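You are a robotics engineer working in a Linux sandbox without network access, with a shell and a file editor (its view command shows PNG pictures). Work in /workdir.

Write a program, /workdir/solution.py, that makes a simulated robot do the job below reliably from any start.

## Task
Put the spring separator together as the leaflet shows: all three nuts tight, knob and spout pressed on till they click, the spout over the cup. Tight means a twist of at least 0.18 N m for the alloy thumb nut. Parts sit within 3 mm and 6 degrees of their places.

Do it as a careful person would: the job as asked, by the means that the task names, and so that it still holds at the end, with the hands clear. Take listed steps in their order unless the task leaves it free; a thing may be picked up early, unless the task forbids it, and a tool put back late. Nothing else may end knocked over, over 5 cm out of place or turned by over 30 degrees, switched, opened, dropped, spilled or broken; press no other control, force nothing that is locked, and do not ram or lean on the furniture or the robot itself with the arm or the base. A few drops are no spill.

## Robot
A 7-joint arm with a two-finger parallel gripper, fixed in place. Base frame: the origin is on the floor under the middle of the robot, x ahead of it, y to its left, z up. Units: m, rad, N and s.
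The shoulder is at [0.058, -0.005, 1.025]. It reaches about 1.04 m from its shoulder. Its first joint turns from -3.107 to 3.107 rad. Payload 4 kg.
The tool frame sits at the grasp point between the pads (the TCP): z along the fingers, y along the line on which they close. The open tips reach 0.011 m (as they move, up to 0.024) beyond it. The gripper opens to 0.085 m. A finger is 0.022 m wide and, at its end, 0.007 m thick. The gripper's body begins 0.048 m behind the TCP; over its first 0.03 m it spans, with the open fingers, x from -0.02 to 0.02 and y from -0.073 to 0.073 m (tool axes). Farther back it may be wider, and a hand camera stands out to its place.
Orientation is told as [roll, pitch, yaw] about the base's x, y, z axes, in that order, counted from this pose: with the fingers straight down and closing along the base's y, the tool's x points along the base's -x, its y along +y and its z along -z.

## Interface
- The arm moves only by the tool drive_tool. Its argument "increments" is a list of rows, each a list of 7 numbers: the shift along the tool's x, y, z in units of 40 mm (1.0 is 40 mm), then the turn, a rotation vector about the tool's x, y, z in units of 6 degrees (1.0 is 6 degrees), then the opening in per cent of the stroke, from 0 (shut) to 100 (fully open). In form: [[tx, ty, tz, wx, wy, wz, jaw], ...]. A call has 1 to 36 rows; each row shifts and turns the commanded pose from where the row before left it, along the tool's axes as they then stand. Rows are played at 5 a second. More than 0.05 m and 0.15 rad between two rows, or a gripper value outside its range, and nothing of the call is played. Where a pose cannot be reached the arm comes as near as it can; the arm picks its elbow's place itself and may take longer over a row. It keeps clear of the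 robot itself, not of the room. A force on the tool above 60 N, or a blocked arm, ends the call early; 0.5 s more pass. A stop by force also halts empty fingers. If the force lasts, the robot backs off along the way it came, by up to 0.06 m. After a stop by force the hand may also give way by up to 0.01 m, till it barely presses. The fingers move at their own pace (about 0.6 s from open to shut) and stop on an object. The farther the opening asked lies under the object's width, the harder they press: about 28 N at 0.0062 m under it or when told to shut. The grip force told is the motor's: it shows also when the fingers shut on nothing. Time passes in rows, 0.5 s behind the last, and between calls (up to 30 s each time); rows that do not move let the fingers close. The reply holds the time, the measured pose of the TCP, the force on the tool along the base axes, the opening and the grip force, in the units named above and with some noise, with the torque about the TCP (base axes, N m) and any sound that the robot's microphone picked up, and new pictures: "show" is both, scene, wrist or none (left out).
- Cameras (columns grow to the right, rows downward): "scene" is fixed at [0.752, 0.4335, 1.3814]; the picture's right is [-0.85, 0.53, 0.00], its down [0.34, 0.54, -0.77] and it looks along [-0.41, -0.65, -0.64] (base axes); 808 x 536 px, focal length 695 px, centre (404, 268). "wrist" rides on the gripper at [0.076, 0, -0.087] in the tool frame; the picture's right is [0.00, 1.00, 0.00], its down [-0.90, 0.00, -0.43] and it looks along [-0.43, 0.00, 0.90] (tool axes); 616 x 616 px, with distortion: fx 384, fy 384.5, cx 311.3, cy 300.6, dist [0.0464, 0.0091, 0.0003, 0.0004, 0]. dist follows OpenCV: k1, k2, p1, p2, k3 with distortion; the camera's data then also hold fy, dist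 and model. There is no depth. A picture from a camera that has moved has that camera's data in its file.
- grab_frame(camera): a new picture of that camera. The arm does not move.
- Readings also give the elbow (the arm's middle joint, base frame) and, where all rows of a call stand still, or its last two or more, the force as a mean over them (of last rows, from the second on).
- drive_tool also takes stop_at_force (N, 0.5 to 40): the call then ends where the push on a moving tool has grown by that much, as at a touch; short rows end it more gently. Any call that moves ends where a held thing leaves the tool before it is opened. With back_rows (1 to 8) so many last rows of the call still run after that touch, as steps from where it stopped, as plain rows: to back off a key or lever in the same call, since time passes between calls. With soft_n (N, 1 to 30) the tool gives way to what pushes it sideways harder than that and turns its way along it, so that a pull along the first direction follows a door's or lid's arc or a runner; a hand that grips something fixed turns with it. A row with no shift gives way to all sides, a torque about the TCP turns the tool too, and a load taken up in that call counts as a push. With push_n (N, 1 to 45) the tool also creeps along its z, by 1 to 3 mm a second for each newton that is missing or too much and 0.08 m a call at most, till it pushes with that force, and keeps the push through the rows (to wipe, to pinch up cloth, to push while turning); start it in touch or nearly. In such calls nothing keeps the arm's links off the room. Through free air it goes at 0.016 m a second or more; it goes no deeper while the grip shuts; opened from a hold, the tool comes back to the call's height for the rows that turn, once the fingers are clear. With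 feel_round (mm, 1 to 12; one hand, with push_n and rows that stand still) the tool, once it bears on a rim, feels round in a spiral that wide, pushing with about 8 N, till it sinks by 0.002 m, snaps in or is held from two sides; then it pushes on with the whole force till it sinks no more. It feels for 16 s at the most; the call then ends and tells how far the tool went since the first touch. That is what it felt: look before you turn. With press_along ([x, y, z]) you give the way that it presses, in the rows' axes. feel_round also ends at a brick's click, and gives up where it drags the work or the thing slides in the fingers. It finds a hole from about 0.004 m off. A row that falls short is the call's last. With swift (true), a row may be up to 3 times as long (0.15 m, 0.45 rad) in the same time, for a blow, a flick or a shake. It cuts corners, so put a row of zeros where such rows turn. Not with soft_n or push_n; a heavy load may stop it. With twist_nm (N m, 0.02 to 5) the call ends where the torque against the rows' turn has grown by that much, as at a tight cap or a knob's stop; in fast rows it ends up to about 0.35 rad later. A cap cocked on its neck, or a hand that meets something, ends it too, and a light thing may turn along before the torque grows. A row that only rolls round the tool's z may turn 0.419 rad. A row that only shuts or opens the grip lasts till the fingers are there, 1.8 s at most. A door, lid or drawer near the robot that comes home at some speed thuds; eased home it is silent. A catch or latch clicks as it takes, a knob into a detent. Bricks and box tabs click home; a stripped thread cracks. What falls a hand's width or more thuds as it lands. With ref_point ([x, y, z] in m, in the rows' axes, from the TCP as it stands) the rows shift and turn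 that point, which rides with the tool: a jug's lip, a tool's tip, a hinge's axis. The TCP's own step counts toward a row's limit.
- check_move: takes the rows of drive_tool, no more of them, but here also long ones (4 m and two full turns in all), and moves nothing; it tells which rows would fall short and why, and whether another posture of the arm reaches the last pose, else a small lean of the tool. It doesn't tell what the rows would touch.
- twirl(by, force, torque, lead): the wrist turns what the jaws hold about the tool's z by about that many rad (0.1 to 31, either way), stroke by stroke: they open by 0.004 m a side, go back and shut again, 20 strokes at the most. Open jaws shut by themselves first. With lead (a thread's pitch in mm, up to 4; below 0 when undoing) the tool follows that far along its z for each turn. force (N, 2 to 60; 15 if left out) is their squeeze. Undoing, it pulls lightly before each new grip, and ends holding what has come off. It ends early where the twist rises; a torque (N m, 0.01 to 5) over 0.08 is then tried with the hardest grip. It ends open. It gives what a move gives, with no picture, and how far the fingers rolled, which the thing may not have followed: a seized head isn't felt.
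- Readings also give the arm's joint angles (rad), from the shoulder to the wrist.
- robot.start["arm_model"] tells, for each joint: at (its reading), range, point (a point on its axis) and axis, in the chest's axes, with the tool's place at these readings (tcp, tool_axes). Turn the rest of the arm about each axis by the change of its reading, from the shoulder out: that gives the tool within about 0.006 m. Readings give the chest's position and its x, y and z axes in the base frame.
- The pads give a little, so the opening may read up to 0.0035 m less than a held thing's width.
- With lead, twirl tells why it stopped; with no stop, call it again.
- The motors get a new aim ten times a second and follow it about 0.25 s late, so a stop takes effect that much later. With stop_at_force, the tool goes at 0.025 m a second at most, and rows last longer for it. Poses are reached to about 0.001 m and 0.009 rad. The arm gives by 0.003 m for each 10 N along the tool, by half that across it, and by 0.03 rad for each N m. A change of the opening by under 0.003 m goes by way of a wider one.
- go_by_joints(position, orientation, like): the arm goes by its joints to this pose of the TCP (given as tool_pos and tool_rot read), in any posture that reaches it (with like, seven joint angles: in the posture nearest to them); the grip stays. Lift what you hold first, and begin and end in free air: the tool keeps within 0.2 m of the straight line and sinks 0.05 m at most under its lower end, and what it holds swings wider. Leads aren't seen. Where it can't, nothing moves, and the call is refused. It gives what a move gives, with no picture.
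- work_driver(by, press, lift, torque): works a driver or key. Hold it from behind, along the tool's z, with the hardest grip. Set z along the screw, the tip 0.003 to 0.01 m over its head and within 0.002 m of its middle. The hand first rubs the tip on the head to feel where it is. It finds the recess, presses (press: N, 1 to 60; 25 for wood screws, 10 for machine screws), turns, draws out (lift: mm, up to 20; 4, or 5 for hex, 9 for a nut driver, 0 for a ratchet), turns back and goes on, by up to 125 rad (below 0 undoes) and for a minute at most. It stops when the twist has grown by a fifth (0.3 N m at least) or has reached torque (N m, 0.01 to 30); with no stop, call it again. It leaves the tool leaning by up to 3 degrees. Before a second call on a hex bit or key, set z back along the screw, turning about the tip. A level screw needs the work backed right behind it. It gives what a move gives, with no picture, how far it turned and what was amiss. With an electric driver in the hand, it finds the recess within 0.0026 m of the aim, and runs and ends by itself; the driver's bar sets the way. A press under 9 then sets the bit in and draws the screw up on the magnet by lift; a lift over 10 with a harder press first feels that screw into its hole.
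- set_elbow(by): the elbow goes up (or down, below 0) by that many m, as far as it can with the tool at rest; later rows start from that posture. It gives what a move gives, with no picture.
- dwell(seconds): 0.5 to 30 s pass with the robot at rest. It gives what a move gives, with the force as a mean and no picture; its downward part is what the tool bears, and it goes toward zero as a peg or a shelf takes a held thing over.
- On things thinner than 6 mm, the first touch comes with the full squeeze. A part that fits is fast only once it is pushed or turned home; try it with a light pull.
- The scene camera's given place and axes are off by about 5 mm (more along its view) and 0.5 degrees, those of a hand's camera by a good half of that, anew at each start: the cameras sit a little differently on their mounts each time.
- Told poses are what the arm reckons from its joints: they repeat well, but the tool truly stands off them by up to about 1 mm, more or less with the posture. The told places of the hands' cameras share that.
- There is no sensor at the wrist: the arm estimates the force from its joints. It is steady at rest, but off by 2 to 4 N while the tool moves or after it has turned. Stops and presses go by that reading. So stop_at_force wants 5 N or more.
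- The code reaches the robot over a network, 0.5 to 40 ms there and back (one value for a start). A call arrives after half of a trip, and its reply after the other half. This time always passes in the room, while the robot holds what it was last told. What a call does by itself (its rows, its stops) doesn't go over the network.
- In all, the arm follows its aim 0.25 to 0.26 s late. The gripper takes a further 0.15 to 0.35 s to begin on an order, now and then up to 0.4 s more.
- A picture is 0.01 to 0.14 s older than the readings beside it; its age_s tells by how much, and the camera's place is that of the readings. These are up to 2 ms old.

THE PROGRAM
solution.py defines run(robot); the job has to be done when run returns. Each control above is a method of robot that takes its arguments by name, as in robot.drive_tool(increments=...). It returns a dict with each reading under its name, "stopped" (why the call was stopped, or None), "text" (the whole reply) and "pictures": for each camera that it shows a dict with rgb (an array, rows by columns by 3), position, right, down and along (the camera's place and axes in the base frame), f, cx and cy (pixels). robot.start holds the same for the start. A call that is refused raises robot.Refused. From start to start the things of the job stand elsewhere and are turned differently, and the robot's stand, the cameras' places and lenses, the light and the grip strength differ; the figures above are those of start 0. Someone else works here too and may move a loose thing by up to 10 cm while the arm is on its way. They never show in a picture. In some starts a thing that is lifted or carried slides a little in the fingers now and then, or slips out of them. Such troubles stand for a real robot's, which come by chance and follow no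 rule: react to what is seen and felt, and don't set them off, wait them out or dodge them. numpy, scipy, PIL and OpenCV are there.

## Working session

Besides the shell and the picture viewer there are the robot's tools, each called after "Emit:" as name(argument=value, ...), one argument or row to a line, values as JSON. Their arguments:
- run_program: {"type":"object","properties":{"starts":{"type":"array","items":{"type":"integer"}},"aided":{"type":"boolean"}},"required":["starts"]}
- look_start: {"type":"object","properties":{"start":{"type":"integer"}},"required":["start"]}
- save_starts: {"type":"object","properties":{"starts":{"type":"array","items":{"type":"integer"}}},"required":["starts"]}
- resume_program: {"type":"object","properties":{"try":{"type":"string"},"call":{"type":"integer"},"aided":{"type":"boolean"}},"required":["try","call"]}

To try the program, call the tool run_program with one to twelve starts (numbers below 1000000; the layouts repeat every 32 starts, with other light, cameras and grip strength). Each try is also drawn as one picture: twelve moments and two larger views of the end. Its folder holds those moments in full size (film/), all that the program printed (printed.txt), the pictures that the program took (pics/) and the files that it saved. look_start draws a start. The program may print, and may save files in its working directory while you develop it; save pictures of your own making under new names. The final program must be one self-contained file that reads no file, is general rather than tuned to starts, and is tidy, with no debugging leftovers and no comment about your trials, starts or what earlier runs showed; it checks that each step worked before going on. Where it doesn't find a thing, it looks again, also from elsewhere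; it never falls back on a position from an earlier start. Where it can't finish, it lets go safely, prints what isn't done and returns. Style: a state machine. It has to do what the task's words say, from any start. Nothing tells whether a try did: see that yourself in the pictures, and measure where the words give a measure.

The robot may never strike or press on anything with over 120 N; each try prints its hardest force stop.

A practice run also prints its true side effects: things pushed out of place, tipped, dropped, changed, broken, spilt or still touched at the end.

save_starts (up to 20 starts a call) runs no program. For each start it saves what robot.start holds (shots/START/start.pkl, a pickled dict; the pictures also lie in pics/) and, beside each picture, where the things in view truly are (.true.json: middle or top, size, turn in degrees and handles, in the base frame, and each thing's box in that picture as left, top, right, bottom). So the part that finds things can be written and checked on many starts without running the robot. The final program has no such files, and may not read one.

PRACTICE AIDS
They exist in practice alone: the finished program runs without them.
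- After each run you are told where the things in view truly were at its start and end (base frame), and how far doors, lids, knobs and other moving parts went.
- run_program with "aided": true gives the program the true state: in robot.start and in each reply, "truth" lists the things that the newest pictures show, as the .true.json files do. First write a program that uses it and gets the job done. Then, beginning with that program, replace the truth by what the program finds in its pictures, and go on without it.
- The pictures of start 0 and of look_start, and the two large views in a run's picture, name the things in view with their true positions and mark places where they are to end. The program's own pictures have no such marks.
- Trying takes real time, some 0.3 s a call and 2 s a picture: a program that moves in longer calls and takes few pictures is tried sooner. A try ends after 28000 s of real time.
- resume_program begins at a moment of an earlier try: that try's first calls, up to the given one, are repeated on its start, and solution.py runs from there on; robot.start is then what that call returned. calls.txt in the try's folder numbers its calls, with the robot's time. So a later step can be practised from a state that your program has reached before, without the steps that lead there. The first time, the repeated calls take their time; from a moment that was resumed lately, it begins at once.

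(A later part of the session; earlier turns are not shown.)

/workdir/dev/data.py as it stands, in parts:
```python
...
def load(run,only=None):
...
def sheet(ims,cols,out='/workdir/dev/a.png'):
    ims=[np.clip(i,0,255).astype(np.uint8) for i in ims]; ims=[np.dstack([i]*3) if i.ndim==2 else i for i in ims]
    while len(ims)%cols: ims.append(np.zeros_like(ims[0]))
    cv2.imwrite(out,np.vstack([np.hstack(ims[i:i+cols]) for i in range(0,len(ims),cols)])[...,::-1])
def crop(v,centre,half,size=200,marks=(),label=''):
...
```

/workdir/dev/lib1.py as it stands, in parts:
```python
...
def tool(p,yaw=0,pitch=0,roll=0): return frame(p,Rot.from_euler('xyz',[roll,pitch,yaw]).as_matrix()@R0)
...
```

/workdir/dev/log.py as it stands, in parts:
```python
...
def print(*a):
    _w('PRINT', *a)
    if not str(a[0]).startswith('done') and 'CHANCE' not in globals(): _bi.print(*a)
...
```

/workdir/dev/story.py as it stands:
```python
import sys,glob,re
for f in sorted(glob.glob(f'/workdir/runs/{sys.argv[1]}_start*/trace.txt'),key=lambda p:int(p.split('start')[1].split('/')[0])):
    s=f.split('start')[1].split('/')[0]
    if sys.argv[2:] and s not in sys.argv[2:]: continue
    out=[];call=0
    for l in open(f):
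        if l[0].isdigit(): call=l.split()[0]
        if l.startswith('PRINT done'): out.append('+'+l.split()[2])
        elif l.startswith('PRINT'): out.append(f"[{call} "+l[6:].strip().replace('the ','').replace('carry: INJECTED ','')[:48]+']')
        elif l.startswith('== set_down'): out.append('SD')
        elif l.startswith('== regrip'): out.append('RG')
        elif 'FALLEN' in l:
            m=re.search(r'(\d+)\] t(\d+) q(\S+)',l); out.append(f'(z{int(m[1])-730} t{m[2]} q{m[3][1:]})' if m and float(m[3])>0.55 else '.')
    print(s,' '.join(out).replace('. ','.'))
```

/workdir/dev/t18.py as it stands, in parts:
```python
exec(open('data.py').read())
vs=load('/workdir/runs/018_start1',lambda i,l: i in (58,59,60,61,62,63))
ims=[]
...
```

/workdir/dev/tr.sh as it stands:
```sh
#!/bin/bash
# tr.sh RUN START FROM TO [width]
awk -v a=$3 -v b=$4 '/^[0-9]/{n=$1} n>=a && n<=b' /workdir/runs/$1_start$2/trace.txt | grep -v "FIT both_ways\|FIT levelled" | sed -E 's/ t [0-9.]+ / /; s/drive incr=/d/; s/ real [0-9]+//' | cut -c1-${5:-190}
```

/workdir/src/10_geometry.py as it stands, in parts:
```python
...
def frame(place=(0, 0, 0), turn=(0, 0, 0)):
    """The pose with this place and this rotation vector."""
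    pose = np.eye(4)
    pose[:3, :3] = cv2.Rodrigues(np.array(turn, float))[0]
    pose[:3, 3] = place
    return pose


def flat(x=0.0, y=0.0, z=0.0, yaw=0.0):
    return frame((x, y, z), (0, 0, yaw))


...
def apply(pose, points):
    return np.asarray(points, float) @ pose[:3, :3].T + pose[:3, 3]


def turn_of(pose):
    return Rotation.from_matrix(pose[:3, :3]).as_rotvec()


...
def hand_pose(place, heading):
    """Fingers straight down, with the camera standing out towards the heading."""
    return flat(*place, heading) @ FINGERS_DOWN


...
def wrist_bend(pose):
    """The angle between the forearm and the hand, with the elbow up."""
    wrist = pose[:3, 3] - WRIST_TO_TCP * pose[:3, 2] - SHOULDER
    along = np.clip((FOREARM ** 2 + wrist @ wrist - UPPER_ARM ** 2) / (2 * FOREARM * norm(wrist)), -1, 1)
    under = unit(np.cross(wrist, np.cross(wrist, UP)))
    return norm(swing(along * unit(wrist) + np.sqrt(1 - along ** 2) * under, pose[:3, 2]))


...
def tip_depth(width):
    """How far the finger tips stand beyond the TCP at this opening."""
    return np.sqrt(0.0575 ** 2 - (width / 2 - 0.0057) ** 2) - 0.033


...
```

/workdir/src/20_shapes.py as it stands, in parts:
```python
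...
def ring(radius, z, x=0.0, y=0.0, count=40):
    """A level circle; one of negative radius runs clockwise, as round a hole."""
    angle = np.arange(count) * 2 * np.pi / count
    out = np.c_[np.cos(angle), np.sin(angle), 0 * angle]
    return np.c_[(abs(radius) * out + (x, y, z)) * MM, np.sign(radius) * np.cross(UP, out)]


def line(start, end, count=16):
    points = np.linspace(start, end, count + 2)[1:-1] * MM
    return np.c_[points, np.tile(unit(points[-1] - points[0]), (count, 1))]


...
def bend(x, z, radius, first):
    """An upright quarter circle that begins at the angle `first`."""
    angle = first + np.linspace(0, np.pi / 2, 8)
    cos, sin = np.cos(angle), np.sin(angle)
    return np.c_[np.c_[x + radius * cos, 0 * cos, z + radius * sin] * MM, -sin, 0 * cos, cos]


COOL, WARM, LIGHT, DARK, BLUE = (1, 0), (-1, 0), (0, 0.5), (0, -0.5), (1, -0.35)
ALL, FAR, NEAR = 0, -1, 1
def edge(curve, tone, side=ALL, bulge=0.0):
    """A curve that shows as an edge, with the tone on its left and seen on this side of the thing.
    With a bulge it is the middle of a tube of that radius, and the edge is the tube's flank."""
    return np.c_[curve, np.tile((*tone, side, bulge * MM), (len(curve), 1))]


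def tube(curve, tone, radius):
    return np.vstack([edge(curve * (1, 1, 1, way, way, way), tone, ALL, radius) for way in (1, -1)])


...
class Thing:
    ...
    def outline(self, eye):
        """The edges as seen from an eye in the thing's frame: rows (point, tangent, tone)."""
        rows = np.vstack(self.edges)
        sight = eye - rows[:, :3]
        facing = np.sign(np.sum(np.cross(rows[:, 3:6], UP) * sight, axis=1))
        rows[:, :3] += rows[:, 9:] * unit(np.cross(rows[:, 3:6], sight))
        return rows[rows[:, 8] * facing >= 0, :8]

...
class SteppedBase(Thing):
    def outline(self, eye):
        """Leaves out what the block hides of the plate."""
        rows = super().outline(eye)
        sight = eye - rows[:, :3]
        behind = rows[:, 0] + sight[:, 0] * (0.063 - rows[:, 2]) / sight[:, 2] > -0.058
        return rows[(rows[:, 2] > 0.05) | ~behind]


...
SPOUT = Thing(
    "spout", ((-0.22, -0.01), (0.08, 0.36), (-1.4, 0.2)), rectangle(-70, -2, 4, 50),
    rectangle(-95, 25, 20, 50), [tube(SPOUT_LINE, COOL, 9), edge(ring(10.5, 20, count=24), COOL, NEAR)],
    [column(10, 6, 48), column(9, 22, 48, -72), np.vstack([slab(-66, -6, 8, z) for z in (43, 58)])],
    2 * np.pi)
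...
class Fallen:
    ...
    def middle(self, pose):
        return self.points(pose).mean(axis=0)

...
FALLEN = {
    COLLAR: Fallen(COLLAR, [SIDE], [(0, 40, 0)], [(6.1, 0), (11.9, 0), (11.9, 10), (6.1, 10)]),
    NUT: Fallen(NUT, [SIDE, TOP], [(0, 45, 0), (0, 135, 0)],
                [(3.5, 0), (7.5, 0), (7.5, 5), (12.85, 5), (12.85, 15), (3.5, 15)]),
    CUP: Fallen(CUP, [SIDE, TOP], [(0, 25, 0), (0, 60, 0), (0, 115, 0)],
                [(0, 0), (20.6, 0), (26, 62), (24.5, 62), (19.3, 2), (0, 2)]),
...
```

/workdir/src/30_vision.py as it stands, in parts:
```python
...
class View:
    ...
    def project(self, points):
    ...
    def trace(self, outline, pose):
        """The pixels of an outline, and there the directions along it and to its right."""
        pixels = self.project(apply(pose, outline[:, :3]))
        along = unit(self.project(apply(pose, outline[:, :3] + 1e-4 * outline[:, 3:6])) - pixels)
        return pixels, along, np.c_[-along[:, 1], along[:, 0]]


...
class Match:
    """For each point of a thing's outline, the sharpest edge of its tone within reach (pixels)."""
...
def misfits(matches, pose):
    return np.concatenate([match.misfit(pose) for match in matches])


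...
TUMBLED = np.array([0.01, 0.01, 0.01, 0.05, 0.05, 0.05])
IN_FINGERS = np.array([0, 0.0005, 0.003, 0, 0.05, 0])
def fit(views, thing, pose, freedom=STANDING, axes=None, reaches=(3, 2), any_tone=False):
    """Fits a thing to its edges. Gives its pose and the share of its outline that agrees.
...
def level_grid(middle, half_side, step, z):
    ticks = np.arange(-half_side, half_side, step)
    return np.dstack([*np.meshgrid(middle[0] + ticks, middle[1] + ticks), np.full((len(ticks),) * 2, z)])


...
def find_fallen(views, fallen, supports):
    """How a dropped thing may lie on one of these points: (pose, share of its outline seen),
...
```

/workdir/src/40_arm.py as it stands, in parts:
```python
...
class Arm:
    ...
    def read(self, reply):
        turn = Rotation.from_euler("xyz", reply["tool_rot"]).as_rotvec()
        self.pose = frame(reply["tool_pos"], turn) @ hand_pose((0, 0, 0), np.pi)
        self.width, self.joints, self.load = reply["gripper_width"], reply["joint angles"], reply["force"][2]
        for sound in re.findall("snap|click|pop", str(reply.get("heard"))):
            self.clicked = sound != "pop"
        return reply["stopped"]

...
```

```bash
cd /workdir; python dev/story.py 020 | sed -E 's/Not done: collar on spindle, rotor on spindle, n/END/g'; grep -H LANDED runs/020_start{4,8,21,24}/trace.txt | sed 's/runs.020_//; s/.trace.txt: *LANDED//' | cut -c1-110 | paste -sd' ' | fold -w 4000
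```

```text
4 [33 DROP cup] .[62 examine: cup is not to be found] [62 SKIP cup in its ring] [97 DROP knob] (z11 t1 q.90) +knob [163 OFF TABLE] [163 DROP drum] [163 SKIP drum in its ring] [200 DROP cover] (z19 t8 q.97) (z19 t8 q.97) [260 inspect: cover is not on its seat] ............[377 examine: cover is not to be found] [377 SKIP cover on posts] [395 survey: base is not where it was] [413 survey: base is not where it was] (z10 t93 q.82) (z10 t93 q.84) [463 DROP spout] [481 survey: base is not where it was] [499 survey: base is not where it was] [499 SKIP spout in cover] [532 DROP funnel] [552 survey: base is not where it was] [570 survey: base is not where it was] [588 survey: base is not where it was] [606 survey: base is not where it was] [606 SKIP funnel in cover] +nut +nut [673 END]
8 +cup [60 DROP knob] ..(z23 t3 q.84) (z23 t2 q.84) RG +knob +drum +cover [230 DROP spout] (z9 t94 q.79) (z10 t93 q.78) [322 inspect: spout is not on its seat] ............[456 examine: spout is not to be found] [456 SKIP spout in cover] [493 DROP funnel] (z25 t179 q.68) [522 examine: hand cannot get at funnel] (z25 t179 q.64) [532 examine: hand cannot get at funnel] (z25 t179 q.65) [542 examine: hand cannot get at funnel] (z25 t179 q.64) [552 examine: hand cannot get at funnel] [552 SKIP funnel in cover] +nut +nut [627 END]
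9 [35 DROP cup] (z22 t85 q.80) SD (z22 t85 q.75) +cup +knob +drum +cover +spout [226 DROP funnel] (z31 t1 q.61) +funnel [290 DROP nut] (z7 t1 q.86) +nut (z7 t0 q.87) [361 OFF TABLE] [361 DROP nut] [361 SKIP nut on right post] [380 END]
11 [35 DROP collar] (z5 t1 q.90) +collar [94 grasp: rotor is not in fingers] (z9 t0 q.99) [134 DROP rotor] (z16 t12 q.96) +rotor +nut +drum [252 DROP cover] (z8 t0 q.99) +cover +nut +nut RG +left +cup [412 DROP knob] (z8 t180 q.89) SD (z11 t88 q.93) SD (z10 t1 q.88) +knob +spout [552 DROP funnel] (z20 t65 q.74) SD (z26 t0 q.69) +funnel [629 The separator is put together.]
17 [34 DROP cup] (z23 t0 q.64) +cup [93 grasp: knob is not between fingers] [115 DROP knob] (z11 t1 q.84) +knob [174 grasp: drum is not in fingers] (z33 t0 q.90) +drum +cover [278 DROP spout] (z9 t92 q.79) (z10 t92 q.78) +spout [355 DROP funnel] (z32 t0 q.83) +funnel [415 OFF TABLE] [415 DROP nut] [415 SKIP nut on left post] +nut [454 END]
19 [33 DROP cup] (z23 t0 q.69) +cup [101 DROP knob] (z10 t1 q.89) +knob +drum +cover [222 DROP spout] (z20 t88 q.78) (z20 t89 q.77) +spout +funnel +nut +nut [360 END]
21 [37 DROP collar] +collar +rotor +nut +drum +cover +nut +nut RG +left [230 DROP cup] (z22 t85 q.82) [263 examine: hand cannot get at cup] (z22 t85 q.90) [272 examine: hand cannot get at cup] (z22 t85 q.88) [282 examine: hand cannot get at cup] (z22 t85 q.87) [292 examine: hand cannot get at cup] [292 SKIP cup in its ring] [326 DROP knob] (z11 t87 q.78) SD (z10 t87 q.93) SD (z11 t2 q.91) +knob +spout [466 DROP funnel] (z43 t179 q.67) [502 grasp: fingers met something over funnel] (z43 t179 q.67) [520 grasp: fingers met something over funnel] (z43 t179 q.66) [537 grasp: fingers met something over funnel] (z43 t179 q.69) [554 grasp: fingers met something over funnel] [554 SKIP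 funnel in cover] [557 The separator is put together.]
24 +collar +rotor +nut +drum +cover +nut +nut RG +left [194 DROP cup] (z22 t85 q.91) SD (z22 t85 q.85) SD (z23 t0 q.67) +cup [315 DROP knob] (z8 t179 q.87) SD [375 examine: arm did not reach its goal] [385 survey: arm did not reach its goal] (z11 t89 q.88) SD [436 set_down: arm did not reach its goal] SD [445 set_down: arm did not reach its goal] SD [454 set_down: arm did not reach its goal] SD [463 set_down: arm did not reach its goal] SD [472 set_down: arm did not reach its goal] SD [481 set_down: arm did not reach its goal] SD [490 set_down: arm did not reach its goal] SD [499 set_down: arm did not reach its goal] [511 withdraw: arm did not reach its goal] [511 Not done: knob on its peg, spout in cover, funne]
start4 [([0.539, 0.38, 0.761], 0)] start4 [([0.776, 0.019, 0.739], 0)] start4 [([1.041, 0.659, 0.032], 180)] start4 [([0.572, 0.029, 0.753], 7)] start4 [([0.782, 0.091, 0.74], 93)] start4 [([0.73, -0.054, 0.749], 65)] start8 [([0.521, 0.09, 0.751], 0)] start8 [([0.618, -0.02, 0.74], 93)] start8 [([0.605, -0.07, 0.755], 180)] start21 [([0.635, 0.24, 0.797], 0)] start21 [([0.78, 0.122, 0.753], 85)] start21 [([0.586, 0.144, 0.741], 86)] start21 [([0.747, 0.041, 0.773], 180)] start24 [([0.701, 0.376, 0.753], 85)] start24 [([0.529, -0.214, 0.739], 180)]
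```

```bash
cd /workdir && dev/tr.sh 020 8 303 322; echo; dev/tr.sh 020 21 494 502; echo; dev/tr.sh 020 24 352 378 230;  dev/tr.sh 020 24 424 432 260
```

```text
303 d2 [0.5701, 0.1081, 0.899] [-1.583, 0.031, -3.061] F [-0.8, -2.7, 5.3] w 0.0179 40 q [-0.9, -1.3, -0.0, 0.3] <[ 0.3 15.3 22.7] tilt 4>  
304 d2 [0.5701, 0.1082, 0.8992] [-1.581, 0.03, -3.063] F [0.4, -1.7, 3.8] w 0.0179 40 q [-0.9, -1.3, -0.0, 0.3] <[ 0.2 15.4 22.7] tilt 4>  
305 d2 [0.57, 0.1081, 0.8996] [-1.579, 0.026, -3.059] F [0.2, -0.7, 2.1] w 0.0179 40 q [-0.9, -1.3, -0.0, 0.3] <[ 0.5 15.8 22.8] tilt 4>  
306 d6 push=14 [0.5696, 0.1077, 0.8977] [-1.594, 0.046, -3.062] F [-2.1, -2.7, 13.4] w 0.0179 40 q [-0.9, -1.3, -0.0, 0.3] <[-0.4 15.2 23. ] tilt 5>  
307 d2 [0.5698, 0.1082, 0.8985] [-1.584, 0.035, -3.061] F [-1.6, -1.5, 8.6] w 0.0179 40 q [-0.9, -1.3, -0.0, 0.3] <[-0.5 15.8 22.7] tilt 5>  
308 d2 [0.57, 0.1084, 0.8989] [-1.58, 0.031, -3.063] F [-1.5, -1.6, 6.0] w 0.0179 40 q [-0.9, -1.3, -0.0, 0.3] <[ 0.3 15.1 22.5] tilt 4>  
309 d2 [0.5703, 0.1082, 0.8994] [-1.58, 0.028, -3.061] F [-0.1, 0.1, 4.1] w 0.0179 40 q [-0.9, -1.3, -0.0, 0.3] <[ 0.1 15.6 22.7] tilt 4>  
310 d2 [0.5703, 0.1082, 0.8998] [-1.576, 0.026, -3.061] F [0.2, 0.0, 2.3] w 0.0179 40 q [-0.9, -1.3, -0.1, 0.3] <[ 0.1 15.9 22.7] tilt 4>  
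311 d6 push=20 [0.5689, 0.1075, 0.8967] [-1.599, 0.054, -3.061] F [-2.3, -2.5, 18.9] w 0.0179 40 q [-0.9, -1.3, -0.0, 0.4] <[ 0.2 15.4 23.1] tilt 6>  
312 d2 [0.5695, 0.1078, 0.8979] [-1.588, 0.042, -3.061] F [-3.1, -3.1, 12.2] w 0.0179 40 q [-0.9, -1.3, -0.1, 0.3] <[-0.3 15.3 23. ] tilt 5>  
313 d2 [0.5695, 0.108, 0.8987] [-1.583, 0.033, -3.061] F [-1.5, -2.1, 7.1] w 0.0179 40 q [-0.9, -1.3, -0.1, 0.3] <[-0.2 16.  22.9] tilt 5>  
314 d2 [0.5699, 0.108, 0.8992] [-1.58, 0.028, -3.06] F [-1.3, -1.6, 4.6] w 0.0179 40 q [-0.9, -1.3, -0.1, 0.3] <[ 0.6 15.4 22.9] tilt 4>  
315 d2 [0.5701, 0.1085, 0.8996] [-1.578, 0.026, -3.061] F [-1.3, -2.4, 3.2] w 0.0179 40 q [-0.9, -1.3, -0.1, 0.3] <[ 0.3 15.8 22.4] tilt 4>  
== release spout in the cover call 315
316 d2 [0.5709, 0.109, 0.8985] [-1.578, 0.026, -3.061] F [0.2, 0.2, 0.4] w 0.0297 0 q [-0.9, -1.3, -0.1, 0.3]   
317 d5 [0.5731, 0.0793, 0.899] [-1.578, 0.026, -3.063] F [-0.2, -0.3, -0.8] w 0.0297 0 q [-0.9, -1.3, -0.1, 0.3]   
== inspect spout in the cover call 317
318 d3 [0.5751, 0.0504, 0.8968] [-1.55, -0.003, 3.142] F [0.0, -0.6, 0.1] w 0.0605 0 q [-1.0, -1.3, -0.1, 0.3]   
319 LOOK 70 [0.569, 0.09, 0.867] yaw -29.0 tilt 27 z [0.819, 0.914] in tool [-6.  29.  40.2]
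   FIT is_seen_at spout q 0.13 d(tool) [-0.44  0.02 -0.84] deg [0.01 3.73 0.08]
320 d4 [0.575, 0.0514, 0.9992] [-1.55, -0.003, 3.142] F [-0.8, -1.2, 0.3] w 0.0605 0 q [-1.0, -1.4, -0.1, 0.2]   
321 d21 [0.5764, 0.1215, 1.0161] [0.0, -0.009, -2.211] F [-1.6, 0.6, -0.1] w 0.0605 0 q [-0.2, -1.1, 0.7, 0.2]   
322 LOOK 71 [0.568, 0.091, 0.868] yaw -31.0 tilt 26 z [0.822, 0.914] in tool [-28.1  11.5 148.4]
   FIT is_seen_at spout q 0.21 d(tool) [ 0.02 -0.28 -0.  ] deg [-0.01  0.   -1.64]
PRINT inspect: the spout is not on its seat
== recover spout in the cover call 322

494 d16 [0.7364, 0.0334, 0.87] [0.005, 0.007, -1.187] F [-1.2, -0.8, 1.1] w 0.0851 0 q [-0.2, -1.1, 1.0, 1.6]   
495 LOOK 119 [0.747, 0.041, 0.773] yaw -61.0 tilt 180 z [0.748, 0.798] in tool [ 2.4 12.2 97.1]
   FALLEN 19s [747  41 773] t179 q0.67 | [757  40 770] t151 q0.39 | [732  31 783] t88 q0.37
496 d4 [0.7364, 0.0333, 0.9552] [0.005, 0.007, -1.188] F [-1.4, -1.3, 1.3] w 0.0673 0 q [-0.1, -1.1, 0.9, 1.7]   
497 d12 [0.7439, 0.0283, 0.9558] [0.028, 0.78, -1.81] F [-1.6, -1.2, -0.5] w 0.0673 0 q [-0.6, -1.4, 0.6, 1.2]   
498 d5 [0.7435, 0.0298, 0.8319] [0.026, 0.78, -1.815] F [-2.5, -1.2, 1.2] w 0.0673 0 q [-0.7, -1.4, 0.6, 1.3]   
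== grasp funnel in the cover call 498
499 d2 [0.7436, 0.03, 0.8323] [0.028, 0.78, -1.815] F [-2.1, -0.5, 0.3] w 0.0673 0 q [-0.7, -1.4, 0.6, 1.3]   
500 d3 [0.7437, 0.03, 0.8018] [0.026, 0.78, -1.815] F [-1.3, -0.6, 1.6] w 0.0673 0 q [-0.7, -1.3, 0.6, 1.3]   
501 d9 stop=6 [0.7444, 0.0304, 0.7689] [0.025, 0.78, -1.817] F [1.1, -0.5, 0.6] w 0.0673 1 q [-0.7, -1.3, 0.6, 1.3]  stopped in row 9: TOUCH 
502 d2 stop=6 [0.7445, 0.0304, 0.7689] [0.025, 0.78, -1.817] F [-0.4, 0.1, 2.5] w 0.0673 0 q [-0.7, -1.3, 0.6, 1.3]  stopped in row 2: TOUCH 
PRINT grasp: the fingers met something over the funnel
== recover funnel in the cover call 502

352 d5 [0.5164, -0.2068, 0.7864] [-0.014, 0.775, 2.604] F [-0.3, 0.6, -0.9] w 0.022 44 q [-0.8, -0.6, 2.6, -2.6] <[-1.4  0.9 22.9] tilt 180>  
== set_down knob on its peg call 352
353 d7 [0.5179, -0.2065, 0.9676] [-0.014, 0.773, 2.606] F [-0.4, 1.2, -1.0] w 0.022 44 q [-0.7, -0.4, 2.0, -2.1] <[-1.5  0.1 23.1] tilt 180>  
354 d18 [0.5346, -0.196, 0.9671] [-0.052, -0.697, 2.143] F [0.9, -3.7, -1.8] w 0.022 44 q [-0.7, -0.5, 0.0, -0.7] <[-1.2  0.  23.3] tilt 96>  {'out of reach, approached as far as the arm can': 'row 17 (row 17: joint 6 at its end (
355 d3 [0.5346, -0.1959, 0.967] [-0.052, -0.696, 2.145] F [0.6, -3.7, -1.9] w 0.022 44 q [-0.7, -0.5, 0.0, -0.7] <[-0.6  0.1 24. ] tilt 96>  
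356 d2 [0.5346, -0.1959, 0.967] [-0.054, -0.697, 2.145] F [0.7, -3.8, -2.0] w 0.022 44 q [-0.7, -0.5, 0.0, -0.7] <[-1.2  0.1 23.2] tilt 96>  {'out of reach, approached as far as the arm can': 'row 1 (row 1: joint 6 at its end (1 i
357 d3 [0.5346, -0.1959, 0.967] [-0.054, -0.697, 2.145] F [0.6, -3.6, -2.0] w 0.022 44 q [-0.7, -0.5, 0.0, -0.7] <[-1.2  0.1 23.2] tilt 96>  
358 d2 [0.5332, -0.195, 0.9669] [-0.054, -0.696, 2.137] F [0.3, -3.4, -2.3] w 0.022 44 q [-0.7, -0.5, 0.0, -0.7] <[-1.2 -0.2 23.1] tilt 96>  {'out of reach, approached as far as the arm can': 'row 1 (row 1: joint 6 at its end (1 i
359 d3 [0.5332, -0.1951, 0.9668] [-0.052, -0.696, 2.136] F [0.3, -3.2, -2.2] w 0.022 44 q [-0.7, -0.5, 0.0, -0.7] <[-0.7 -0.2 23.8] tilt 96>  
360 d2 [0.5335, -0.1952, 0.9662] [-0.056, -0.705, 2.138] F [0.4, -3.1, -2.0] w 0.022 44 q [-0.7, -0.5, 0.0, -0.7] <[-1.   0.  23.5] tilt 95>  {'out of reach, approached as far as the arm can': 'row 1 (row 1: joint 6 at its end (1 
361 d3 [0.5335, -0.1952, 0.9662] [-0.056, -0.705, 2.138] F [0.3, -3.1, -1.6] w 0.022 43 q [-0.7, -0.5, 0.0, -0.7] <[-1.   0.  23.5] tilt 95>  
362 d7 [0.5474, -0.2043, 0.7812] [-0.056, -0.705, 2.138] F [0.3, -1.6, -1.4] w 0.022 44 q [-0.7, -0.5, 0.1, -0.6] <[-1.1 -0.1 23.5] tilt 95>  
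363 d3 [0.5474, -0.2043, 0.7815] [-0.056, -0.705, 2.138] F [0.3, -1.4, -1.3] w 0.022 44 q [-0.7, -0.5, 0.1, -0.6] <[-0.9 -0.1 23.8] tilt 95>  
364 d2 [0.5349, -0.1961, 0.7819] [0.003, -0.793, 2.096] F [1.2, -1.8, -2.3] w 0.022 44 q [-0.7, -0.5, 0.1, -0.6] <[-1.   0.1 23.6] tilt 90>  
365 d13 stop=6 [0.5352, -0.1963, 0.7569] [0.003, -0.793, 2.096] F [0.1, -0.7, 2.4] w 0.022 44 q [-0.7, -0.5, 0.1, -0.6] <[-1.2  0.2 23.9] tilt 90>  
366 d2 [0.5351, -0.1963, 0.7556] [0.003, -0.793, 2.096] F [0.3, 0.0, -0.2] w 0.0328 0 q [-0.7, -0.5, 0.1, -0.6] <[-1.1  5.6 21.9] tilt 88>  
367 d5 [0.5351, -0.1961, 0.7858] [0.003, -0.793, 2.096] F [0.5, -0.8, 0.0] w 0.0328 0 q [-0.7, -0.5, 0.1, -0.6]   
== locate knob on its peg call 367
== examine knob on its peg call 367
368 d6 [0.535, -0.1954, 0.901] [0.004, -0.784, 2.093] F [0.4, -1.0, 0.4] w 0.0851 0 q [-0.7, -0.5, -0.0, -0.7]   {'out of reach, approached as far as the arm can': 'row 4 (row 4: joint 6 at its end (1 is at the shoulder); short by
369 d3 [0.5349, -0.1953, 0.9003] [0.004, -0.786, 2.093] F [0.4, -1.1, 0.6] w 0.0851 0 q [-0.7, -0.5, -0.0, -0.7]   
370 d3 [0.5351, -0.1967, 0.9082] [-0.005, -0.775, 2.089] F [0.4, -0.8, 0.6] w 0.0851 0 q [-0.7, -0.6, 0.1, -0.7]   {'out of reach, approached as far as the arm can': 'row 1 (row 1: joint 6 at its end (1 is at the shoulder); short 
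371 d3 [0.5351, -0.1967, 0.9082] [-0.005, -0.775, 2.091] F [0.5, -0.9, 0.6] w 0.0851 0 q [-0.7, -0.6, 0.1, -0.7]   
372 d3 [0.5348, -0.1956, 0.9122] [-0.007, -0.775, 2.091] F [0.3, -0.7, 0.8] w 0.0851 0 q [-0.7, -0.5, 0.0, -0.7]   {'out of reach, approached as far as the arm can': 'row 1 (row 1: joint 6 at its end (1 is at the shoulder); short 
373 d3 [0.5348, -0.1955, 0.912] [-0.005, -0.777, 2.091] F [0.1, -0.7, 0.6] w 0.0851 0 q [-0.7, -0.5, 0.0, -0.7]   
374 d3 [0.5338, -0.1949, 0.9157] [-0.007, -0.775, 2.091] F [0.2, 0.0, 0.6] w 0.0851 0 q [-0.7, -0.5, 0.0, -0.7]   {'out of reach, approached as far as the arm can': 'row 1 (row 1: joint 6 at its end (1 is at the shoulder); short b
375 d3 [0.5337, -0.195, 0.9156] [-0.005, -0.775, 2.091] F [0.3, 0.2, 0.4] w 0.0851 0 q [-0.7, -0.5, 0.0, -0.7]   
PRINT examine: the arm did not reach its goal
== recover knob on its peg call 375
376 d2 [0.5338, -0.195, 0.9156] [-0.007, -0.775, 2.091] F [0.1, -0.1, 0.3] w 0.0851 0 q [-0.7, -0.5, 0.0, -0.7]   
377 d5 [0.5348, -0.1969, 0.9247] [-0.016, -0.766, 2.087] F [0.4, 0.1, 0.6] w 0.0851 0 q [-0.7, -0.7, 0.1, -0.8]   {'out of reach, approached as far as the arm can': 'row 2 (row 2: joint 6 at its end (1 is at the shoulder); short b
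== survey knob on its peg call 377
378 d2 [0.5348, -0.1977, 0.9321] [-0.025, -0.756, 2.094] F [1.0, 0.0, 1.0] w 0.0851 0 q [-0.7, -0.7, 0.1, -0.8]   
424 d9 stop=6 [0.5119, -0.1661, 0.757] [0.0, 0.826, 2.123] F [0.9, 0.3, 0.3] w 0.0328 0 q [-0.0, -0.2, 2.0, -3.1]   
425 d1 [0.512, -0.1663, 0.7566] [0.0, 0.826, 2.123] F [1.0, 0.4, 0.3] w 0.0328 0 q [-0.0, -0.2, 2.0, -3.1]   
426 d2 [0.5123, -0.1665, 0.7565] [0.0, 0.824, 2.114] F [0.5, 0.0, 0.3] w 0.0216 44 q [-0.0, -0.2, 2.0, -3.1]   
427 d5 [0.5119, -0.1669, 0.7874] [0.0, 0.824, 2.114] F [0.5, 0.6, -0.3] w 0.0216 44 q [-0.1, -0.2, 1.9, -3.0] <[ 2.8  0.7 25.7] tilt 88>  
== set_down knob on its peg call 427
428 d7 [0.511, -0.1679, 0.9702] [-0.007, 0.822, 2.112] F [1.0, 1.3, 0.4] w 0.0216 44 q [-0.1, -0.2, 1.4, -2.2] <[ 2.6  0.1 26.5] tilt 88>  
429 d17 [0.5179, -0.1672, 0.97] [0.07, -0.592, 2.548] F [2.0, -2.7, -1.4] w 0.0216 44 q [-0.4, -0.1, 0.0, -0.2] <[ 2.9 -0.  25.8] tilt 8>  {'out of reach, approached as far as the arm can': 'row 16 (row 16: joint 6 at its end (1 is at the shoulder); short by 0
430 d3 [0.5178, -0.168, 0.9697] [0.069, -0.589, 2.548] F [1.6, -2.9, -1.8] w 0.0216 43 q [-0.4, -0.1, 0.0, -0.2] <[ 2.9 -0.8 26.6] tilt 8>  
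431 d3 [0.5178, -0.168, 0.9697] [0.069, -0.589, 2.548] F [1.6, -2.9, -1.5] w 0.0216 44 q [-0.4, -0.1, 0.0, -0.2] <[ 2.9 -0.8 26.6] tilt 8>  {'out of reach, approached as far as the arm can': 'row 1 (row 1: joint 6 at its end (1 is at the shoulder); short by 0.
432 d3 [0.5178, -0.168, 0.9697] [0.069, -0.589, 2.548] F [1.9, -2.9, -1.4] w 0.0216 44 q [-0.4, -0.1, 0.0, -0.2] <[ 2.9 -0.8 26.6] tilt 8>  
```

```bash
cd /workdir && dev/tr.sh 020 8 280 302 200; cd dev; python -c "
exec(open('data.py').read())
for p,r in [([0.535, -0.1954, 0.901],[0.004, -0.784, 2.093]),([0.5179, -0.1672, 0.97],[0.07, -0.592, 2.548]),([0.5234, 0.1041, 0.9821],[-1.311, -0.007, -2.365]),([0.5346, -0.196, 0.9671],[-0.052, -0.697, 2.143])]:
    print(wrist_bend(frame(p,Rotation.from_euler('xyz',r).as_rotvec())@hand_pose((0,0,0),np.pi)))
for r in (0.2,0.25,0.3,0.35,0.4,0.5):
    print(r,[round(wrist_bend(hand_pose((r+0.06,0,z),0)),2) for z in (0.76,0.85,0.95,1.0,1.07,1.13)])
"
```

```text
280 d4 [0.5743, 0.1199, 0.9227] [-1.557, 0.0, -3.14] F [2.4, -0.6, 0.1] w 0.0179 40 q [-0.9, -1.4, 0.0, 0.2] <[-0.3 15.4 21.3] tilt 1>  
281 LOOK 66 [0.574, 0.141, 0.907] yaw -90.0 tilt 1 z [0.878, 0.935] in tool [-0.3 15.4 21.3]
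   FIT follow_part spout q 0.50 d(tool) [-0.    0.1  -0.94] deg [-0.   -0.13 -0.  ]
   SLID [-0.57  0.22 -1.94] [-0.  14.3 -0. ]
282 d7 [0.581, 0.1129, 0.9165] [-1.557, -0.007, -2.89] F [2.2, -0.9, 0.8] w 0.0179 40 q [-0.7, -1.4, 0.0, 0.2] <[ 0.5 15.2 21.9] tilt 1>  
== insert spout in the cover call 282
283 d2 stop=6 [0.5816, 0.1127, 0.9119] [-1.555, -0.005, -2.892] F [-0.2, -1.3, 2.5] w 0.0179 40 q [-0.7, -1.4, 0.0, 0.2] <[-0.3 15.6 21.3] tilt 1>  
284 d1 [0.5812, 0.1125, 0.9117] [-1.559, 0.004, -2.896] F [-0.7, -1.9, 4.1] w 0.0179 40 q [-0.7, -1.4, 0.0, 0.2] <[-0.1 15.4 21.3] tilt 1>  
285 d1 [0.5812, 0.1125, 0.9117] [-1.56, 0.0, -2.892] F [-0.3, -2.9, 6.1] w 0.0179 40 q [-0.7, -1.4, 0.0, 0.2] <[ 0.  15.5 21.3] tilt 0>  
286 d1 [0.5811, 0.1127, 0.9117] [-1.56, 0.0, -2.891] F [-0.7, -2.9, 5.9] w 0.0179 40 q [-0.7, -1.4, 0.0, 0.2] <[ 0.3 15.5 22.1] tilt 0>  
287 d1 [0.5811, 0.1129, 0.9117] [-1.56, -0.002, -2.892] F [-2.5, -4.0, 7.8] w 0.0179 40 q [-0.7, -1.4, 0.0, 0.2] <[ 0.3 15.5 21.9] tilt 0>  
288 d8 stop=6 [0.5813, 0.1131, 0.912] [-1.557, -0.005, -2.89] F [-0.4, -1.7, 2.4] w 0.0179 39 q [-0.7, -1.4, 0.0, 0.2] <[ 0.1 15.7 21.8] tilt 1> stopped in row 3: TOUCH 
289 LOOK 67 [0.576, 0.134, 0.896] yaw -75.0 tilt 1 z [0.867, 0.925] in tool [ 0.1 15.7 21.8]
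   FIT follow_part spout q 0.78 d(tool) [-0.    0.01  0.15] deg [-0.   -0.31  0.  ]
   FIT is_seen_at spout q 0.38 d(tool) [-0.93  0.    0.11] deg [-0.   -0.76 -0.01]
290 d6 push=8 feel=2 [0.58, 0.1115, 0.9056] [-1.558, 0.0, -2.943] F [-0.2, 0.5, 0.9] w 0.0179 40 q [-0.8, -1.4, 0.0, 0.2] <[ 0.3 15.3 22.1] tilt 1> stopped in row 6: it sank and bears again, or is hel
291 d6 stop=6 [0.5798, 0.1113, 0.9054] [-1.558, 0.002, -2.941] F [1.1, 0.4, 2.0] w 0.0179 39 q [-0.8, -1.4, 0.0, 0.2] <[ 0.4 15.1 21.2] tilt 1> stopped in row 4: TOUCH 
292 LOOK 68 [0.576, 0.132, 0.89] yaw -78.0 tilt 1 z [0.861, 0.918] in tool [ 0.4 15.1 21.2]
   FIT follow_part spout q 0.78 d(tool) [-0.    0.15  0.5 ] deg [-0.   -0.47 -0.  ]
   FIT is_seen_at spout q 0.48 d(tool) [ 0.62  0.02 -1.78] deg [-0.01  2.97  0.04]
293 d6 push=8 feel=3 [0.578, 0.1056, 0.9018] [-1.557, 0.002, -3.014] F [-3.5, -7.2, 8.9] w 0.0179 40 q [-0.8, -1.4, -0.0, 0.3] <[-0.  15.5 23.8] tilt 6>  {'the tool went since the first touch': [-0.00
294 d2 [0.5784, 0.1065, 0.9022] [-1.551, 0.002, -3.023] F [-1.2, -5.8, 3.8] w 0.0179 40 q [-0.8, -1.4, -0.0, 0.3] <[-0.6 15.7 24.1] tilt 6>  
295 d2 [0.5785, 0.1067, 0.9024] [-1.551, 0.0, -3.021] F [-0.8, -5.1, 2.3] w 0.0179 40 q [-0.8, -1.4, -0.0, 0.3] <[ 0.3 14.9 23.7] tilt 6>  
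296 d4 stop=6 [0.578, 0.1063, 0.9023] [-1.552, 0.01, -3.023] F [0.6, -1.1, 3.2] w 0.0179 40 q [-0.8, -1.4, -0.0, 0.3] <[-0.4 14.9 23.2] tilt 6> stopped in row 4: TOUCH 
297 LOOK 69 [0.575, 0.129, 0.887] yaw -77.0 tilt 6 z [0.857, 0.916] in tool [-0.4 14.9 23.2]
   FIT follow_part spout q 0.41 d(tool) [-0.   -0.33 -0.49] deg [-0.    0.81 -0.  ]
   SLID [-0.37  0.14  6.45] [-0.   -7.91 -0.  ]
   FIT is_seen_at spout q 0.45 d(tool) [-0.61 -0.05  2.09] deg [ 0.01 -1.28 -0.02]
298 d6 push=8 feel=4 [0.5703, 0.1077, 0.8989] [-1.584, 0.03, -3.063] F [1.1, -1.5, 5.8] w 0.0179 40 q [-0.9, -1.3, -0.0, 0.3] <[ 0.1 15.2 23.1] tilt 4>  {'the tool went since the first touch': [-0.007
299 d2 [0.5701, 0.1079, 0.899] [-1.585, 0.031, -3.065] F [0.8, -1.1, 3.6] w 0.0179 40 q [-0.9, -1.3, -0.0, 0.3] <[ 0.2 15.3 22.9] tilt 5>  
300 d2 [0.57, 0.1082, 0.8993] [-1.583, 0.03, -3.065] F [1.3, -1.3, 2.3] w 0.0179 40 q [-0.9, -1.3, -0.0, 0.3] <[ 0.3 15.6 22.6] tilt 4>  
301 d3 stop=6 [0.5697, 0.108, 0.8989] [-1.588, 0.035, -3.067] F [0.6, -0.7, 2.1] w 0.0179 40 q [-0.9, -1.3, -0.0, 0.3] <[-0.5 15.3 22.8] tilt 5> stopped in row 3: TOUCH 
   OVER SEAT 4.3 False
== press spout in the cover call 301
302 d6 push=8 [0.57, 0.108, 0.8988] [-1.583, 0.035, -3.06] F [-1.3, -2.8, 7.8] w 0.0179 40 q [-0.9, -1.3, -0.0, 0.3] <[ 0.4 15.1 22.8] tilt 4>  
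2.0792422052772963
2.051006483536904
2.2461211112608774
2.0864095778959286
0.2 [np.float64(0.07), np.float64(0.46), np.float64(0.95), np.float64(1.15), np.float64(1.4), np.float64(1.6)]
0.25 [np.float64(0.09), np.float64(0.5), np.float64(0.93), np.float64(1.13), np.float64(1.37), np.float64(1.57)]
0.3 [np.float64(0.22), np.float64(0.56), np.float64(0.94), np.float64(1.12), np.float64(1.36), np.float64(1.55)]
0.35 [np.float64(0.33), np.float64(0.63), np.float64(0.97), np.float64(1.14), np.float64(1.36), np.float64(1.56)]
0.4 [np.float64(0.45), np.float64(0.71), np.float64(1.02), np.float64(1.17), np.float64(1.39), np.float64(1.58)]
0.5 [np.float64(0.67), np.float64(0.88), np.float64(1.15), np.float64(1.29), np.float64(1.5), np.float64(1.69)]
```

```bash
cd /workdir/dev; cat > t20.py <<'E'
exec(open('data.py').read())
ims=[]
for run,i in (('020_start8',66),('019_start1',54)):
    v=load('/workdir/runs/'+run,lambda k,l:k==i)[0]; pose=v.tool@v.log['held']; pinch=v.tool@flat(z=tip_depth(0.018)-0.005)
    for th in (SPOUT,FALLEN[SPOUT]):
      for fr,re_ in ((IN_FINGERS/10,(2,2)),(TUMBLED/10,(2,2)),(TUMBLED/10,(5,3,2))):
        p,q=fit([v],th,pose,fr,pinch,re_,any_tone=True); print(round(q,2),(p-pose)[:3,3]@v.tool[:3,:3]*1000,np.degrees(turn_of(p@inv(pose))@v.tool[:3,:3]))
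    ims.append(crop(v,FALLEN[SPOUT].middle(pose),0.055,420,[(v.project(apply(pose,v.outline(FALLEN[SPOUT],pose)[:,:3])),(0,255,0))]))
sheet(ims,2)
E
python t20.py
```

```text
0.5 [-0.0042  0.1032 -0.9394] [ 0.     -0.1256 -0.    ]
0.56 [-0.8623  0.339  -0.4534] [-0.0789 -0.0991  0.7423]
0.65 [-2.1654  0.6388 -0.5416] [-0.0861  0.9265  2.1394]
0.29 [-0.0046  0.132  -1.0069] [-0.     -0.1004 -0.    ]
0.23 [-0.0631  0.2019 -0.2322] [ 0.4478 -0.4646  0.0388]
0.52 [-1.9471  0.5013  1.0469] [2.0795 0.9625 1.7462]
0.34 [-0.0385  0.0293 -0.6593] [ 0.    -0.159 -0.   ]
0.49 [-0.8969  0.5998  0.074 ] [-0.4698 -0.716   0.4153]
0.59 [-2.2715  1.6776 -1.0686] [-3.0157 -0.8408  2.1964]
0.19 [-0.1276  0.0556 -0.2164] [ 0.     -0.5146 -0.    ]
0.24 [ 0.9595 -0.6478 -0.9537] [ 0.7073  0.0065 -1.1192]
0.63 [-2.6432  0.3781  2.9694] [-0.4224 -1.9737  0.2412]
```

View /workdir/dev/a.png

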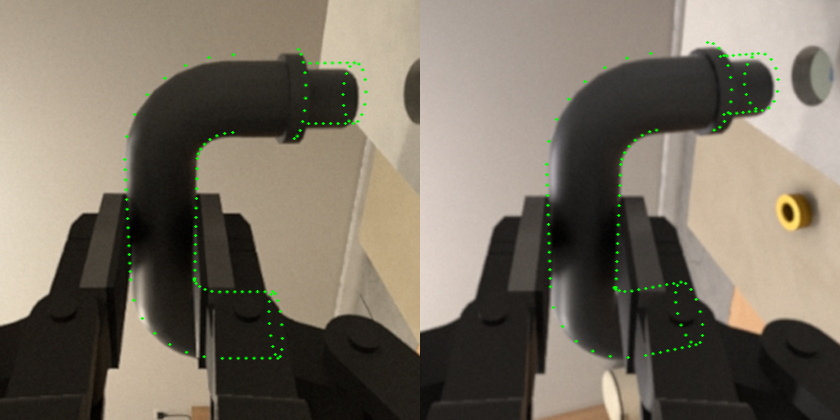

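```bash
cd /workdir/dev; cat > t21.py <<'E'
exec(open('data.py').read())
sets=[]
for run in ('020_start8','020_start17','020_start19','020_start4','018_start1','019_start1'):
    L=open(f'/workdir/runs/{run}/trace.txt').read().split('\n'); st=''; got=[]
    for k,l in enumerate(L):
        if l.startswith('=='): st=l
        m=re.match(r'\d+ LOOK (\d+)',l)
        if m: last=int(m[1])
        m=re.search(r'FALLEN \S+ \[ *(-?\d+) +(-?\d+) +(\d+)\] t\d+ q(\S+)',l)
        if m and 'spout' in st and float(m[4])>0.57: got.append((last-2,[int(m[j])/1000 for j in (1,2,3)]))
    first,c=got[-1]
    vs=load('/workdir/runs/'+run,lambda i,l: first<=i<first+3)
    r=find_fallen(vs,FALLEN[SPOUT],level_grid(c,0.02,0.013,c[2]-0.01).reshape(-1,3)); sets.append((vs,r[0][0])); print(run,r[0][1])
def model(P):
    R,top,span,r=P['R'],P['top'],P['span'],P['r']
    L=np.vstack([bend(-R,top-R,R,0),line((-R,0,top),(R-span,0,top),12),bend(R-span,top-R,R,np.pi/2)])
    return replace(SPOUT,edges=[tube(L,COOL,r),edge(ring(P['fr'],P['fz'],count=24),COOL,NEAR),tube(line((0,0,P['sz']),(0,0,18),6),COOL,P['sr']),edge(ring(P['sr'],P['sz'],count=16),COOL,NEAR),tube(line((-span,0,P['oz']),(-span,0,top-R),6),COOL,r),edge(ring(r,P['oz'],-span,count=16),COOL,NEAR)])
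def score(P):
    th=model(P); s=0;qs=[]
    for vs,p in sets:
        p,q=fit(vs,th,p,TUMBLED,reaches=(4,3),any_tone=True); ms=[Match(v,th,p,3,True) for v in vs]
        s+=np.exp(-misfits(ms,p)**2/1.0).sum()/sum(m.visible for m in ms); qs.append(round(float(q),2))
    return s/len(sets),qs
P=dict(R=17,top=51,span=72,r=9,fr=10.5,fz=20,sz=6,sr=7,oz=18); best,qs=score(P); print(best,qs)
for step in (1.5,0.7,0.35):
    for k in P:
        if k=='top': continue
        for sg in (1,-1):
            for _ in range(4):
                Q=dict(P); Q[k]+=sg*step; s,q=score(Q)
                if s<=best: break
                P,best,qs=Q,s,q
    print(best,qs,P)
th=model(P); ims=[]
for vs,p in sets[:2]:
    p,q=fit(vs,th,p,TUMBLED,reaches=(4,3),any_tone=True)
    ims+=[crop(v,FALLEN[SPOUT].middle(p),0.058,330,[(v.project(apply(p,v.outline(th,p)[:,:3])),(0,255,0))]) for v in vs]
sheet(ims,3)
E
timeout 560 python t21.py
```

```text
020_start8 0.7897574123989218
020_start17 0.7849462365591398
020_start19 0.7768817204301075
020_start4 0.8328840970350404
018_start1 0.6297297297297297
019_start1 0.7897574123989218
0.6542101930441676 [0.79, 0.86, 0.83, 0.89, 0.69, 0.83]
0.7237785069219248 [0.85, 0.91, 0.88, 0.94, 0.79, 0.87] {'R': 17, 'top': 51, 'span': 72, 'r': 9, 'fr': 10.5, 'fz': 18.5, 'sz': 7.5, 'sr': 7, 'oz': 19.5}
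0.7569221148044897 [0.85, 0.93, 0.93, 0.96, 0.75, 0.89] {'R': 16.3, 'top': 51, 'span': 72, 'r': 9, 'fr': 10.5, 'fz': 19.2, 'sz': 7.5, 'sr': 7, 'oz': 18.8}
0.7586607476250302 [0.85, 0.92, 0.92, 0.95, 0.76, 0.88] {'R': 16.3, 'top': 51, 'span': 72, 'r': 9, 'fr': 10.5, 'fz': 19.2, 'sz': 7.15, 'sr': 7, 'oz': 19.150000000000002}
```

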